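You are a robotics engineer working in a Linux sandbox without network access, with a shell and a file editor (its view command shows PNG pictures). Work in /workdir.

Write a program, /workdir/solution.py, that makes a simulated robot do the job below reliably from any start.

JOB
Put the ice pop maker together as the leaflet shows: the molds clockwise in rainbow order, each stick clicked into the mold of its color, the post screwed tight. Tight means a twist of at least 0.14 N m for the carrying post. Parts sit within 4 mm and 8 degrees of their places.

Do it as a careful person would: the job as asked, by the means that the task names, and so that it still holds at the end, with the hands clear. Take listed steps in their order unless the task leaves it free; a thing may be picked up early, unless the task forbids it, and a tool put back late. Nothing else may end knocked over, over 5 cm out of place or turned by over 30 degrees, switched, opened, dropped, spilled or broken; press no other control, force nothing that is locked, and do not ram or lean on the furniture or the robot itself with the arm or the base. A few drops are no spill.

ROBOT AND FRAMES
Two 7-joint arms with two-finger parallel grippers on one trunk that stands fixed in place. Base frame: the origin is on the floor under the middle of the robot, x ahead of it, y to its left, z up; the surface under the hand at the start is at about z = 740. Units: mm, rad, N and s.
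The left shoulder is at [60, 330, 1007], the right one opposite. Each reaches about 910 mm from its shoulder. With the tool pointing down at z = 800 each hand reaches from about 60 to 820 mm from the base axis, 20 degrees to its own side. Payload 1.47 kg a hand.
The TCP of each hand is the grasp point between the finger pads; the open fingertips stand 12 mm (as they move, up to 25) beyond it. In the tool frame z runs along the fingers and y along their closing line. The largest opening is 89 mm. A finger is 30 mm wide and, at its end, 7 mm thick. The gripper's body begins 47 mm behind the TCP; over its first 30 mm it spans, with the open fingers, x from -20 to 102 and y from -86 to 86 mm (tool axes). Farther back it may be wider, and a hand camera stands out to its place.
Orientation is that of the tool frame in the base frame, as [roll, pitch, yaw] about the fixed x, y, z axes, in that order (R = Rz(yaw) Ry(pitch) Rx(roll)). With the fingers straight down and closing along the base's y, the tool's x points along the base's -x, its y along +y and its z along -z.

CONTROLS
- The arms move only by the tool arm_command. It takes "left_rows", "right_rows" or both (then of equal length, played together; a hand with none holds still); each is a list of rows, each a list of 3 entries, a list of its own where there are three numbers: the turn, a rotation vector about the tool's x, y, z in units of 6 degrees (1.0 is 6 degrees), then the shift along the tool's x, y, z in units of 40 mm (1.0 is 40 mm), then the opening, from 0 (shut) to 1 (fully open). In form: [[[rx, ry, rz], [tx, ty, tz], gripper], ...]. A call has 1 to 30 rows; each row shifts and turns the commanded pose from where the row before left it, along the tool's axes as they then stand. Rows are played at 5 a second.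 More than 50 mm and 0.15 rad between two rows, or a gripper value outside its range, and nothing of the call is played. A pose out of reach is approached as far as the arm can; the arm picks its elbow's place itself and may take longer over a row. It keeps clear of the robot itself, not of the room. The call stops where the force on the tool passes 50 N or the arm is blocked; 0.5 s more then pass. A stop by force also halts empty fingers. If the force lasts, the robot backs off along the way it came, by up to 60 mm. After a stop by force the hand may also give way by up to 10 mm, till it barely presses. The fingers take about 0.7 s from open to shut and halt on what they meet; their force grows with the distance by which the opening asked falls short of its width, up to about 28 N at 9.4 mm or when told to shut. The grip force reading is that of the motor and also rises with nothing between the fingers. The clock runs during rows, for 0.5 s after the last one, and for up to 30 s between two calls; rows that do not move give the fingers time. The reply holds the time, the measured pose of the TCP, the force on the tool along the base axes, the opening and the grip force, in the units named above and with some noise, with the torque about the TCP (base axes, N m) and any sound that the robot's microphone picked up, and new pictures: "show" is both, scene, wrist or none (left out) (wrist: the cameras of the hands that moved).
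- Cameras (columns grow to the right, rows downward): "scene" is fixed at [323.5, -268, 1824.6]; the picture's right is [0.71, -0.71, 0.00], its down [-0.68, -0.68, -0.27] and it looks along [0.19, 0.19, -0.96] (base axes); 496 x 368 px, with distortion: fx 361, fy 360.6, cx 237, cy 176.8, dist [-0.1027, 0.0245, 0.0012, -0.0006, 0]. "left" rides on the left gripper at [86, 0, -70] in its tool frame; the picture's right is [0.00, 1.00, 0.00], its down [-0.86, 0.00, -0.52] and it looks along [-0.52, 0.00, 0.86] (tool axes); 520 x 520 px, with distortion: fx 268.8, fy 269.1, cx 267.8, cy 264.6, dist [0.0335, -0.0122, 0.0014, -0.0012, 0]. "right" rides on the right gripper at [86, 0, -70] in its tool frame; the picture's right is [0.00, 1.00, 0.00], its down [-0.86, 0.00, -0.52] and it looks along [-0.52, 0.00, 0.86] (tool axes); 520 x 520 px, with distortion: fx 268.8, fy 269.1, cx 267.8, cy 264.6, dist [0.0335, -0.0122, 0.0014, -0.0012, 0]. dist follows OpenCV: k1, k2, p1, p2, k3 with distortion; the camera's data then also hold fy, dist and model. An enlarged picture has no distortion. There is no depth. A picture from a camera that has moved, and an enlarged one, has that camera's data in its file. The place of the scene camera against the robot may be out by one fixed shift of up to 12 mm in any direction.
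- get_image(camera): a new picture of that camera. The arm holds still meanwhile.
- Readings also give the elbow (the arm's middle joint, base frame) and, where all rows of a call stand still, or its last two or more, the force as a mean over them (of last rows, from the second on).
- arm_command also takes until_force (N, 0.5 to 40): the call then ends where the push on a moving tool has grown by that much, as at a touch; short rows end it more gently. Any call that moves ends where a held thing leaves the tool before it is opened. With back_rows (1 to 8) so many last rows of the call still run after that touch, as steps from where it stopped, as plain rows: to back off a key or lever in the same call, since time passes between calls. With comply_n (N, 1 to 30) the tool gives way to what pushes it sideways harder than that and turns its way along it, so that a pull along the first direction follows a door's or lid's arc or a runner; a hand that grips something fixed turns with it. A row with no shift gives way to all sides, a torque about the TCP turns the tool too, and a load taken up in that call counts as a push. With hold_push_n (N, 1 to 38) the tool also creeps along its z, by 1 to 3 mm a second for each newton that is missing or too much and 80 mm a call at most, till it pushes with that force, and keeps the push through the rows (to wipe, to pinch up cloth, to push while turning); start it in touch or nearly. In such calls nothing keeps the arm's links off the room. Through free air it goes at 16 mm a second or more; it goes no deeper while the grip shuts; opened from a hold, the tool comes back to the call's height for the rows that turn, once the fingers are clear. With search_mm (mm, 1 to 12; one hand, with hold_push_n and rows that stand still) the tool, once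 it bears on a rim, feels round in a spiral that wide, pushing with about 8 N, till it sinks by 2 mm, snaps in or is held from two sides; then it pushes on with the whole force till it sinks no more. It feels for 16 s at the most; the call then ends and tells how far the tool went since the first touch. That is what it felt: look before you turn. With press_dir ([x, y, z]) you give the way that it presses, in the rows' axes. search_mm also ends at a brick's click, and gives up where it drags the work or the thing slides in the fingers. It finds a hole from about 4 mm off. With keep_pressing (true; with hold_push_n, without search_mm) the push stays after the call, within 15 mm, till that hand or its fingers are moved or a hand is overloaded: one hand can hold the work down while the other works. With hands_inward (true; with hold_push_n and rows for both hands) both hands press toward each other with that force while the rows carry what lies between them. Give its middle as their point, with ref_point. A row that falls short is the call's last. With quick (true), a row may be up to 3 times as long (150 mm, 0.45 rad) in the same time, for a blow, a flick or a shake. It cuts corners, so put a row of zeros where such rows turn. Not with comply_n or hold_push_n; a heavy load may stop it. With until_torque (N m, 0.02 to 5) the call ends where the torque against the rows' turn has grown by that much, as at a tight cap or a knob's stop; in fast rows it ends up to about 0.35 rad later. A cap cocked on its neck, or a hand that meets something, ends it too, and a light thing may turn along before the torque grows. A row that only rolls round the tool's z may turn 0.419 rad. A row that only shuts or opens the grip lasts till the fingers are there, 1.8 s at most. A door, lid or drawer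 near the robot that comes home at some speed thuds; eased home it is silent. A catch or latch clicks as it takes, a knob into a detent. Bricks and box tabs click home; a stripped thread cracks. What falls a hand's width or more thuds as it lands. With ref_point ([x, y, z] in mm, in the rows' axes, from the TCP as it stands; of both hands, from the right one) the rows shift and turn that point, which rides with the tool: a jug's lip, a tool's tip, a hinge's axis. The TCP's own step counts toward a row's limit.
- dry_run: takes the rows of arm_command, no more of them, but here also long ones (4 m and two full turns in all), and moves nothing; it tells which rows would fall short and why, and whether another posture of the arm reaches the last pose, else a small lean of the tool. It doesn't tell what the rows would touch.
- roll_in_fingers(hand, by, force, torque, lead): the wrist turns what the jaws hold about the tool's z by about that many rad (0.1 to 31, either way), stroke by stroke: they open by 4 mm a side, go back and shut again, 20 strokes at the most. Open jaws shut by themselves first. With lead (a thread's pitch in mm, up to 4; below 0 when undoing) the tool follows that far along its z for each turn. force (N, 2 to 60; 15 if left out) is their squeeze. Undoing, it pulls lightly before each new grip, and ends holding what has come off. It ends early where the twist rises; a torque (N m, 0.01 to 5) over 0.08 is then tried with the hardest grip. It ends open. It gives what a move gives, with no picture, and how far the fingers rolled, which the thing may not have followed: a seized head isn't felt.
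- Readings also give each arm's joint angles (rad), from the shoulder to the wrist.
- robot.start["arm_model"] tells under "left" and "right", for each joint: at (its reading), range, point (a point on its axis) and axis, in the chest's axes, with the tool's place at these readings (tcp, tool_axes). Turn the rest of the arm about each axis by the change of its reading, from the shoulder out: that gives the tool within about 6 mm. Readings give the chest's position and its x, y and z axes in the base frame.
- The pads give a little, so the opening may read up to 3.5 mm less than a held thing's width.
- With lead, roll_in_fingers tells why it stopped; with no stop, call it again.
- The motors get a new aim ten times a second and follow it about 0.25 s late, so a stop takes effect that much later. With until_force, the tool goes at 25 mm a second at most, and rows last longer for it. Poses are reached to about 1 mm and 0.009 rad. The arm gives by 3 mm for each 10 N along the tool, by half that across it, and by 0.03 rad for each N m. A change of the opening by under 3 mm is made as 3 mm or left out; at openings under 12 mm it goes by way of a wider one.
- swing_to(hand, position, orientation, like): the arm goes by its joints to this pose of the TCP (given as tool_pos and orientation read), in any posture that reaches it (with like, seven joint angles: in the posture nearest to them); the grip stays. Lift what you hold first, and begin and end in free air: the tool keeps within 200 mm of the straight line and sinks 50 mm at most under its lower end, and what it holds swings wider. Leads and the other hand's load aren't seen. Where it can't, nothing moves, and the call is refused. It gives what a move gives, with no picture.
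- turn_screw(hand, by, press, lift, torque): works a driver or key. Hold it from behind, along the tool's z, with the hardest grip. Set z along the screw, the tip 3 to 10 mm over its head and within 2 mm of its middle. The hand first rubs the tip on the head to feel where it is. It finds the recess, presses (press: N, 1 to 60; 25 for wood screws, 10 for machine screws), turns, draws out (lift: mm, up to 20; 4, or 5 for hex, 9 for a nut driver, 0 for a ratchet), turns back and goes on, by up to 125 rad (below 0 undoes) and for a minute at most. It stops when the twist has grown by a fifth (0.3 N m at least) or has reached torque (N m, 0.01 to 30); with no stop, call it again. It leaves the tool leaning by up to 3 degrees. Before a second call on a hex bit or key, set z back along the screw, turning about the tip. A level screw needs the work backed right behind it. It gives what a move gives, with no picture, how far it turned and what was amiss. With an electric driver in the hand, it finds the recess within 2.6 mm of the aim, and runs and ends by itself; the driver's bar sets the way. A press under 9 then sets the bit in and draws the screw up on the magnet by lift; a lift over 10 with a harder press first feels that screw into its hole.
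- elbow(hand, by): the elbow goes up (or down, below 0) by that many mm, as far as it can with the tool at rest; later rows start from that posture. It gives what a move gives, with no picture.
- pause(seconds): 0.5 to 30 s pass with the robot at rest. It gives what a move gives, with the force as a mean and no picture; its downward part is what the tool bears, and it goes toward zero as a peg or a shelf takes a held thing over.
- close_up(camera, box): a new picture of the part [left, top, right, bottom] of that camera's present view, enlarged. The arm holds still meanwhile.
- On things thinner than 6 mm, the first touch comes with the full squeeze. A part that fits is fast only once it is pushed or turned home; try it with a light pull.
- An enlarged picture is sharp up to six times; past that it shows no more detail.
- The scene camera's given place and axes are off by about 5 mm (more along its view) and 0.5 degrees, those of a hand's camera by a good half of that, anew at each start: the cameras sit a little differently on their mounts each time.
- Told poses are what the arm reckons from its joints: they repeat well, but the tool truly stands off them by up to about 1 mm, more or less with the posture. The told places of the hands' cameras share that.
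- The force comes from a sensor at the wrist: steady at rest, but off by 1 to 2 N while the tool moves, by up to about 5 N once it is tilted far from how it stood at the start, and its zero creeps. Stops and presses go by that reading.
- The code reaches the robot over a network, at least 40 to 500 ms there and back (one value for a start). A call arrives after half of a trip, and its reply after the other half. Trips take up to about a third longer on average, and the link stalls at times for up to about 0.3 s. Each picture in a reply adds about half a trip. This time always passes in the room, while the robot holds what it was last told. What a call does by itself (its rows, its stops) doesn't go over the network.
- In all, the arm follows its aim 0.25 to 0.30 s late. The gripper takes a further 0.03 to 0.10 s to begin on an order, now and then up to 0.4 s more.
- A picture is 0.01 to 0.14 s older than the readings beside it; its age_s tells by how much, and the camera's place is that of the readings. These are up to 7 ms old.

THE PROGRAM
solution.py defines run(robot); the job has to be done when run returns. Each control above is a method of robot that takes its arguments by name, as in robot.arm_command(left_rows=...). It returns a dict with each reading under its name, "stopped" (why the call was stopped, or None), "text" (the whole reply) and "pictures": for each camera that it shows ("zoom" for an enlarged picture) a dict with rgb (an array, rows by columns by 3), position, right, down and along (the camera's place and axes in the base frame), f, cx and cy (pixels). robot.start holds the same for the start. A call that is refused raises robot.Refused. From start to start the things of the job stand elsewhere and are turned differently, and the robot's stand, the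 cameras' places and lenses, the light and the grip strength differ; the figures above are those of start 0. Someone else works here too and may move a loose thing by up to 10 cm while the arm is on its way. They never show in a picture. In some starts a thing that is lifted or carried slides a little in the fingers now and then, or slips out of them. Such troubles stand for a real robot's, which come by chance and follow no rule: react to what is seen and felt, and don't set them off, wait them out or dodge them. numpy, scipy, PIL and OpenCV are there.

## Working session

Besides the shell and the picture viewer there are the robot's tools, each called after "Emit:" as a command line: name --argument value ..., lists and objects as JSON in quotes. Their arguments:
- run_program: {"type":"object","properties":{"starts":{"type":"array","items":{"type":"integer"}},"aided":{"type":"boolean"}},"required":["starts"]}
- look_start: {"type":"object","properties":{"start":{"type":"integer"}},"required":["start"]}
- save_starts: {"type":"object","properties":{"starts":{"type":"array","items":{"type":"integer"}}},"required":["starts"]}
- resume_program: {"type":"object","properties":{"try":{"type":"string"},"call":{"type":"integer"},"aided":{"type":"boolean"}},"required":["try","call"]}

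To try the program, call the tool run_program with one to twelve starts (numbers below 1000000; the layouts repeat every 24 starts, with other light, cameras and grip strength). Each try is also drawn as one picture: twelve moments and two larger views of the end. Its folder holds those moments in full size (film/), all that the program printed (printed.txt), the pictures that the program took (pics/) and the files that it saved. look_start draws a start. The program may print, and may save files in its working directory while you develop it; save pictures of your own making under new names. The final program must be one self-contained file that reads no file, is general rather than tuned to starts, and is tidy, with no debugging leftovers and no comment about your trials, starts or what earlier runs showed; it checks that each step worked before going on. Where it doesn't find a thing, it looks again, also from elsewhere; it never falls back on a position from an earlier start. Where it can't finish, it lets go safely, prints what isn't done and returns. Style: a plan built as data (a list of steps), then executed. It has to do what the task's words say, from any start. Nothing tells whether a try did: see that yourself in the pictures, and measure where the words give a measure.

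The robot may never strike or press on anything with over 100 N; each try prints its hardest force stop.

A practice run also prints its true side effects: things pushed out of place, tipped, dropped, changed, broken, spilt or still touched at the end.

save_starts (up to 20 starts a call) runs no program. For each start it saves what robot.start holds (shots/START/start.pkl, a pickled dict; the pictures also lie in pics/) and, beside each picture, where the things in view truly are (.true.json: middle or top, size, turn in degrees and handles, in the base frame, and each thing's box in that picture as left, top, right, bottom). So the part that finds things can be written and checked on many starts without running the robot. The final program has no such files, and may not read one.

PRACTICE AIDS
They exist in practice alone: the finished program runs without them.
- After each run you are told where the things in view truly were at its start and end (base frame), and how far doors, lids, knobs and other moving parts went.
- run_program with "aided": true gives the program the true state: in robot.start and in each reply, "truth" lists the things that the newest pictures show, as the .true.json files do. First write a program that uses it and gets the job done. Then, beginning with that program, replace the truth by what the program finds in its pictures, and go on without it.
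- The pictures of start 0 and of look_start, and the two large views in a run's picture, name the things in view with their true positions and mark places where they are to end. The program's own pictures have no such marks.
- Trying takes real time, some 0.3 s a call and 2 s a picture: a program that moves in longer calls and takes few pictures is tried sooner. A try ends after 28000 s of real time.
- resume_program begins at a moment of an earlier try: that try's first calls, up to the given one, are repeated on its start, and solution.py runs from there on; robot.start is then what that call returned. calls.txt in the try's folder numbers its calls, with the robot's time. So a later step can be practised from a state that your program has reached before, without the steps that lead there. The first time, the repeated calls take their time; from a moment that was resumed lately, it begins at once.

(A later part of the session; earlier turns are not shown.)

```bash
cd /workdir && ls -la dev dev/src && wc -l dev/src/*
```

```text
dev:
total 56
drwxr-xr-x 3 agent agent 4096 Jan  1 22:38 .
drwxr-xr-x 8 agent agent 4096 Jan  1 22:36 ..
-rw-r--r-- 1 agent agent 3180 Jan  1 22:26 ba.py
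-rw-r--r-- 1 agent agent 4415 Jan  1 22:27 base.py
-rw-r--r-- 1 agent agent 2526 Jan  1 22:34 collect.py
-rw-r--r-- 1 agent agent 3038 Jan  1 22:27 kin.py
-rw-r--r-- 1 agent agent 3293 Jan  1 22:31 pfit.py
-rw-r--r-- 1 agent agent 1168 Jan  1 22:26 rect.py
-rw-r--r-- 1 agent agent 2753 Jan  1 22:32 shapes.py
-rw-r--r-- 1 agent agent  623 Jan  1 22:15 sheet.py
drwxr-xr-x 2 agent agent 4096 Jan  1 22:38 src
-rw-r--r-- 1 agent agent 1832 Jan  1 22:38 t1.py
-rw-r--r-- 1 agent agent 1047 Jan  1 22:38 vt.py

dev/src:
total 48
drwxr-xr-x 2 agent agent  4096 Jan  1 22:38 .
drwxr-xr-x 3 agent agent  4096 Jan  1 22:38 ..
-rw-r--r-- 1 agent agent  4736 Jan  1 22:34 00_head.py
-rw-r--r-- 1 agent agent  5631 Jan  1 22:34 10_robot.py
-rw-r--r-- 1 agent agent  3965 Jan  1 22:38 20_shapes.py
-rw-r--r-- 1 agent agent 17509 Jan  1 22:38 30_vision.py
  131 dev/src/00_head.py
  112 dev/src/10_robot.py
   67 dev/src/20_shapes.py
  347 dev/src/30_vision.py
  657 total
```

```bash
cd /workdir && cat dev/src/00_head.py dev/src/10_robot.py dev/src/20_shapes.py
```

```text
"""Puts the ice pop maker together in the leaflet's order: post, molds, sticks.

Known shapes are fitted to the hand cameras' pictures to find every part. A part that lies is
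picked from above and passed to the other hand, which takes it by its top and sets it in.
Lengths are in mm, angles in rad and forces in N; poses are 4 x 4 matrices.
"""
import itertools

import cv2
import numpy as np
from scipy.spatial.transform import Rotation as Rot

HANDS = ('left', 'right')
RAINBOW = ('red', 'orange', 'yellow', 'green', 'blue')
TABLE_Z = 740.0
UP = np.array([0.0, 0.0, 1.0])


class Trouble(Exception):
    """A step did not go as it should."""


# ---------------------------------------------------------------- poses and boxes

def pose(R=None, t=(0, 0, 0)):
    T = np.eye(4)
    T[:3, 3] = t
    if R is not None:
        T[:3, :3] = R
    return T


def shift(x=0.0, y=0.0, z=0.0):
    return pose(t=(x, y, z))


def turn(axis, angle):
    """A pure rotation about 'x', 'y' or 'z'."""
    T, (i, j) = np.eye(4), {'x': (1, 2), 'y': (2, 0), 'z': (0, 1)}[axis]
    T[i, i] = T[j, j] = np.cos(angle)
    T[j, i] = np.sin(angle)
    T[i, j] = -T[j, i]
    return T


def placed(T, points):
    return np.asarray(points) @ T[:3, :3].T + T[:3, 3]


def unit(v):
    return np.asarray(v, float) / np.linalg.norm(v)


def frame(z, x, t=(0, 0, 0)):
    """The pose with this z axis and an x axis as near to the given one as can be."""
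    z = unit(z)
    y = unit(np.cross(z, x))
    return pose(np.column_stack([np.cross(y, z), y, z]), t)


def yaw_of(T):
    return np.arctan2(T[1, 0], T[0, 0])


def apart(A, B):
    """Distance and angle between two poses."""
    cos = (np.trace(A[:3, :3].T @ B[:3, :3]) - 1) / 2
    return np.linalg.norm(A[:3, 3] - B[:3, 3]), np.arccos(np.clip(cos, -1, 1))


inv = np.linalg.inv
DOWN = turn('y', np.pi)


class Boxes:
    """Oriented boxes: poses (..., n, 4, 4) and half sizes (n, 3)."""

    def __init__(self, poses=(), halves=()):
        self.halves = np.reshape(halves, (-1, 3)).astype(float)
        self.poses = np.asarray(poses, float) if len(self.halves) else np.zeros((0, 4, 4))

    @staticmethod
    def spanning(*spans):
        """Boxes along the axes, each given as (x0, x1, y0, y1, z0, z1)."""
        ends = np.reshape(spans, (-1, 3, 2))
        return Boxes([pose(t=e.mean(1)) for e in ends], np.abs(ends[..., 1] - ends[..., 0]) / 2)

    def __add__(self, other):
        return Boxes(np.concatenate([self.poses, other.poses], -3), np.vstack([self.halves, other.halves]))

    def at(self, T):
        """The boxes carried by one pose, or by each of many."""
        return Boxes(np.asarray(T)[..., None, :, :] @ self.poses, self.halves)

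    def grown(self, margin):
        return Boxes(self.poses, np.maximum(self.halves + margin, 0.1))

    def gap(self, other, enough=30.0):
        """For each placing of these boxes the gap to the other ones, at most `enough`."""
        A = self.poses.reshape(-1, len(self.halves), 4, 4)
        gaps = np.full(len(A), float(enough))
        for B, b in zip(other.poses, other.halves):
            centres = (A[..., :3, 3] - B[:3, 3]) @ B[:3, :3]
            rough = np.linalg.norm(np.maximum(np.abs(centres) - b, 0), axis=-1)
            i, j = np.nonzero(rough - np.linalg.norm(self.halves, axis=1) < enough)
            if not len(i):
                continue
            t, a, edges = centres[i, j], self.halves[j], A[i, j, :3, :3].transpose(0, 2, 1) @ B[:3, :3]
            mixed = np.cross(edges[:, :, None], np.eye(3)).reshape(-1, 9, 3)
            axes = np.concatenate([edges, np.broadcast_to(np.eye(3), edges.shape), mixed], 1)
            size = np.linalg.norm(axes, axis=2)
            room = (np.abs(axes @ t[..., None]) - np.abs(axes @ edges.transpose(0, 2, 1)) @ a[..., None])[..., 0]
            room = np.where(size > 1e-3, (room - np.abs(axes) @ b) / np.maximum(size, 1e-3), -1e3)
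            np.minimum.at(gaps, i, room.max(1))
        return gaps

    def hide(self, eye, points):
        """Which points are behind a box, seen from the eye."""
        R, t = self.poses[:, :3, :3], self.poses[:, :3, 3]
        origin = (eye - t)[:, None] @ R
        rays = (points - eye) @ R + 1e-9
        a, b = (-self.halves[:, None] - origin) / rays, (self.halves[:, None] - origin) / rays
        enter, leave = np.minimum(a, b).max(2), np.maximum(a, b).min(2)
        return ((enter < leave) & (enter < 1) & (leave > 0)).any(0)


def disc(radius, z0, z1, count=4):
    """Crossed boxes that together cover a disc."""
    half = np.pi / 2 / count
    slab = Boxes.spanning((-radius, radius, -radius * np.tan(half), radius * np.tan(half), z0, z1))
    return sum((slab.at(turn('z', 2 * half * k)) for k in range(count)), Boxes())


# ---------------------------------------------------------------- the robot's shape and reach

FULL_GAP = 89.0
CAMERA = frame((-0.517, 0, 0.856), (0, 1, 0), (86, 0, -70))


def tip_reach(gap):
    """How far the fingertips stand beyond the TCP at this opening."""
    return np.sqrt(55 ** 2 - (gap / 2 - 9) ** 2) - 30


def finger_boxes(gap):
    y, tip = gap / 2, tip_reach(gap)
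    finger = Boxes.spanning((-16, 16, y, y + 7, tip - 41, tip), (-8, 8, y, y + 13, tip - 41, tip - 10),
                            (-15, 15, y + 1, y + 15.5, -47, tip - 40))
    finger += Boxes([shift(0, y + 20, tip - 54) @ turn('x', -0.8)], [(10, 15, 7)])
    knuckle = np.interp(gap, (0, 18, 44, 89), (51, 60, 70, 86)), np.interp(gap, (0, 18, 44, 89), (-35, -36, -43, -50))
    finger += Boxes.spanning((-7, 7, y + 20, knuckle[0], -85, knuckle[1]))
    return finger + finger.at(turn('z', np.pi))


BODY = (Boxes.spanning((-21, 27, -56, 56, -82, -44), (-34, 36, -52, 52, -150, -82), (-40, 40, -46, 46, -190, -150),
                       (-58, -30, -24, 24, -120, -81))
        + Boxes([CAMERA @ shift(z=-13), shift(60, 0, -108) @ turn('y', -0.58)], [(15, 15, 14), (30, 5, 5)]))


def gripper_boxes(gap):
    return finger_boxes(gap) + BODY


def axis_turns(axis, angles):
    """Rotation matrices about one axis for an array of angles."""
    k = np.array([[0, -axis[2], axis[1]], [axis[2], 0, -axis[0]], [-axis[1], axis[0], 0]])
    a = angles[:, None, None]
    return np.eye(3) + np.sin(a) * k + (1 - np.cos(a)) * (k @ k)


class Chain:
    """Kinematics of one arm, from the model that the robot tells."""

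    def __init__(self, start, hand):
        model = start['arm_model'][hand]
        chest = pose(np.array(start['chest axes'], float).T, start['chest position'])
        self.zero = np.array(model['at'], float)
        self.low, self.high = np.array(model['range'], float).T
        self.points = placed(chest, model['point'])
        self.axes = np.array([unit(chest[:3, :3] @ a) for a in model['axis']])
        self.tool = chest @ frame(model['tool_axes'][2], model['tool_axes'][0], model['tcp'])
        self.shoulder = self.points[1]

    def forward(self, q):
        """For postures (n, 7): the tool's poses, a point on each joint's axis, and these axes."""
        q = np.atleast_2d(q)
        T = np.tile(np.eye(4), (len(q), 1, 1))
        points, axes = [], []
        for i, (point, axis) in enumerate(zip(self.points, self.axes)):
            points.append(T[:, :3, :3] @ point + T[:, :3, 3])
            axes.append(T[:, :3, :3] @ axis)
            T[:, :3, :3] = T[:, :3, :3] @ axis_turns(axis, q[:, i] - self.zero[i])
            T[:, :3, 3] = points[-1] - T[:, :3, :3] @ point
        return T @ self.tool, np.stack(points, 1), np.stack(axes, 1)

    def solve(self, T, swivel):
        """Postures with the given third joint angle, and whether they reach the poses with room to spare."""
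        p, z = T[:, :3, 3], T[:, :3, 2]
        wrist = p - 240 * z - self.shoulder
        q = np.tile([0, 0.2, swivel, 1.5, 0, 1.2, 0], (len(T), 1))
        q[:, 0] = np.arctan2(wrist[:, 1], wrist[:, 0]) * np.sign(self.axes[0, 2]) - 0.7 * swivel
        free = [0, 1, 3, 4, 5]
        for _ in range(16):
            tool, points, axes = self.forward(q)
            miss = np.hstack([p - tool[:, :3, 3], 250 * (z - tool[:, :3, 2])])
            J = np.concatenate([np.cross(axes, tool[:, None, :3, 3] - points),
                                250 * np.cross(axes, tool[:, None, :3, 2])], 2)[:, free]
            step = np.linalg.solve(J @ J.transpose(0, 2, 1) + 200 * np.eye(5), J @ miss[..., None])[..., 0]
            q[:, free] += step / np.maximum(1, np.abs(step).max(1, keepdims=True) / 0.4)
            q[:, 3] = np.clip(q[:, 3], 0.4, 2.9)
        tool, _, axes = self.forward(q)
        x, wanted = tool[:, :3, 0], T[:, :3, 0]
        q[:, 6] = np.arctan2((np.cross(x, wanted) * axes[:, 6]).sum(1), (x * wanted).sum(1))
        ok = (np.linalg.norm(p - tool[:, :3, 3], axis=1) < 1.5) & (np.linalg.norm(z - tool[:, :3, 2], axis=1) < 0.01)
        ok &= ((q > self.low + 0.12) & (q < self.high - 0.12)).all(1) & (q[:, 3] > 0.62) & (q[:, 3] < 2.7)
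        return q, ok

    def inverse(self, T):
        """Elbow-up postures for poses; the elbow swings aside only where the wrist's roll needs it."""
        T = np.reshape(T, (-1, 4, 4))
        q, ok = self.solve(T, 0.0)
        for swivel in (0.4, -0.4, 0.8, -0.8):
            again = np.nonzero(~ok & (np.abs(q[:, 6]) > 2.8))[0]
            if len(again):
                other, good = self.solve(T[again], swivel)
                q[again[good]], ok[again[good]] = other[good], True
        return q, ok

    def links(self, q):
        """Boxes round the upper arm, the forearm and the wrist, for postures (n, 7)."""
        _, points, axes = self.forward(q)
        wrist = points[:, 6] + axes[:, 6] * ((points[:, 5] - points[:, 6]) * axes[:, 6]).sum(1)[:, None]
        parts = ((points[:, 1], points[:, 3], axes[:, 1], (75, 60, 195)),
                 (points[:, 3], points[:, 5], axes[:, 3], (75, 55, 215)),
                 (points[:, 5], wrist, axes[:, 5], (65, 50, 82)),
                 (wrist, points[:, 6], axes[:, 5], (42, 42, 75)))
        poses = np.tile(np.eye(4), (len(points), len(parts), 1, 1))
        for k, (a, b, side, _) in enumerate(parts):
            z = (b - a) / np.linalg.norm(b - a, axis=1, keepdims=True)
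            y = np.cross(z, side)
            y /= np.linalg.norm(y, axis=1, keepdims=True)
            poses[:, k, :3] = np.stack([np.cross(y, z), y, z, (a + b) / 2], 2)
        return Boxes(poses, [part[3] for part in parts])


# ---------------------------------------------------------------- the shapes of the things

def rounded(a, b, r, z):
    """The outline of a rounded rectangle with half sizes a and b, at height z."""
    angles = (np.arange(4)[:, None] + np.linspace(0, 1, 4)).ravel() * np.pi / 2
    signs = np.repeat([(1, 1), (-1, 1), (-1, -1), (1, -1)], 4, axis=0)
    xy = signs * (a - r, b - r) + r * np.column_stack([np.cos(angles), np.sin(angles)])
    return np.column_stack([xy, np.full(len(xy), z)])


def circle(r, z, count=20):
    angles = np.arange(count) * 2 * np.pi / count
    return np.column_stack([r * np.cos(angles), r * np.sin(angles), np.full(count, z)])


def tongue(root, width, thick, z0, z1, r):
    """A flat bar from z0 to a rounded end at z1; widths are half sizes."""
    side = [(root, z0)] + [(width - r + r * np.cos(a), z1 - np.sign(z1 - z0) * r * (1 - np.sin(a)))
                           for a in np.linspace(0, np.pi / 2, 4)]
    return np.array([(i * x, j * thick, z) for x, z in side for i in (1, -1) for j in (1, -1)])


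def around(a, b, z0, z1):
    return Boxes.spanning((-a, a, -b, b, z0, z1))


class Shape:
    """solids: convex bodies that make the outline; rims: (ring, +1 if brighter inside, else -1);
    boxes: the room it takes; screens: its own parts that may hide its edges; rests: the ways it can lie."""

    def __init__(self, solids, boxes, rims=(), screens=Boxes(), rests=()):
        self.solids = [np.vstack(rings) for rings in solids]
        self.points = np.vstack(self.solids)
        self.boxes, self.rims, self.screens = boxes, rims, screens
        self.rests = [turn('x', np.radians(tilt)) @ turn('z', np.radians(spin)) for tilt, spin in rests]
        self.middle = (self.points.min(0) + self.points.max(0)) / 2
        self.span = 2 * np.linalg.norm(self.points - self.middle, axis=1).max()


POCKETS = [turn('z', -k * 2 * np.pi / 5) @ shift(y=59) for k in range(5)]
POCKET_FLOOR, POCKET_TOP, BOSS_TOP, STUD_TOP = 8.0, 34.0, 20.0, 32.0
POCKET_BOXES = sum((around(25.2, 16.2, POCKET_FLOOR, POCKET_TOP).at(p) for p in POCKETS), Boxes())
STAND = Shape([[circle(87, 2, 72), circle(87, POCKET_FLOOR, 72)]],
              disc(87, 0, POCKET_FLOOR, 6) + POCKET_BOXES + around(11, 11, POCKET_FLOOR, STUD_TOP),
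              rims=[(placed(p, rounded(a, b, r, POCKET_TOP - 0.3)), sign) for p in POCKETS
                    for a, b, r, sign in ((25.25, 16.25, 7, 1), (22.7, 13.7, 5.6, -1))],
              screens=POCKET_BOXES.grown(-1))
MOLD = Shape([[rounded(23, 14, 6.5, 40), rounded(20, 10.7, 5.5, -38), rounded(18.5, 9.2, 4, -40)]],
             around(23, 14, 10, 40) + around(22, 13, -15, 10) + around(21, 11.8, -40, -15),
             rims=[(rounded(20.8, 11.8, 4.5, 40), -1)],
             rests=((0, 0), (180, 0), (88, 0), (88, 90), (76, 0)))
STICK = Shape([[tongue(7, 7, 1.5, 0, -49.5, 6)], [rounded(19.2, 9.8, 3, -0.5), rounded(19.2, 9.8, 3, 5.5)],
               [rounded(25, 16, 8, 5.5), rounded(25.6, 16.6, 8.5, 13)], [tongue(8, 10.4, 4.7, 5.5, 49.5, 8)]],
              around(7, 1.5, -49.5, 0) + around(19.2, 9.8, -0.5, 5.5) + around(25.5, 12, 5.5, 13)
              + around(21, 16.5, 5.5, 13) + around(10, 5, 13, 49),
              rests=((90, 0), (110, 0), (70, 0), (45, 0), (0, 0), (90, 90), (120, 90), (60, 90)))
POST = Shape([[circle(10.7, -74), circle(10.7, -59), circle(7, -45)], [circle(6.9, -45), circle(6.9, 50)],
              [circle(8, 50), circle(15.8, 54), circle(15.8, 69.5), circle(12.5, 74)]],
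             disc(10.5, -74, -52, 2) + around(7, 7, -52, 52) + disc(16, 52, 74, 3),
             rests=((86, 0),))
TROUGHS = around(104, 15.7, 9, 69).at(shift(y=50)) + around(104, 15.7, 9, 69).at(shift(y=-50))
PLATE = [rounded(120, 100, 10, 2), rounded(120, 100, 10, 9)]
BOARD = Shape([PLATE], around(120, 100, 0, 9))
RACK = Shape([PLATE], around(120, 100, 0, 9) + TROUGHS, screens=TROUGHS.grown(-1),
             rims=[(rounded(100, 11.6, 0.5, 69) + (0, y, 0), -1) for y in (50, -50)])
```

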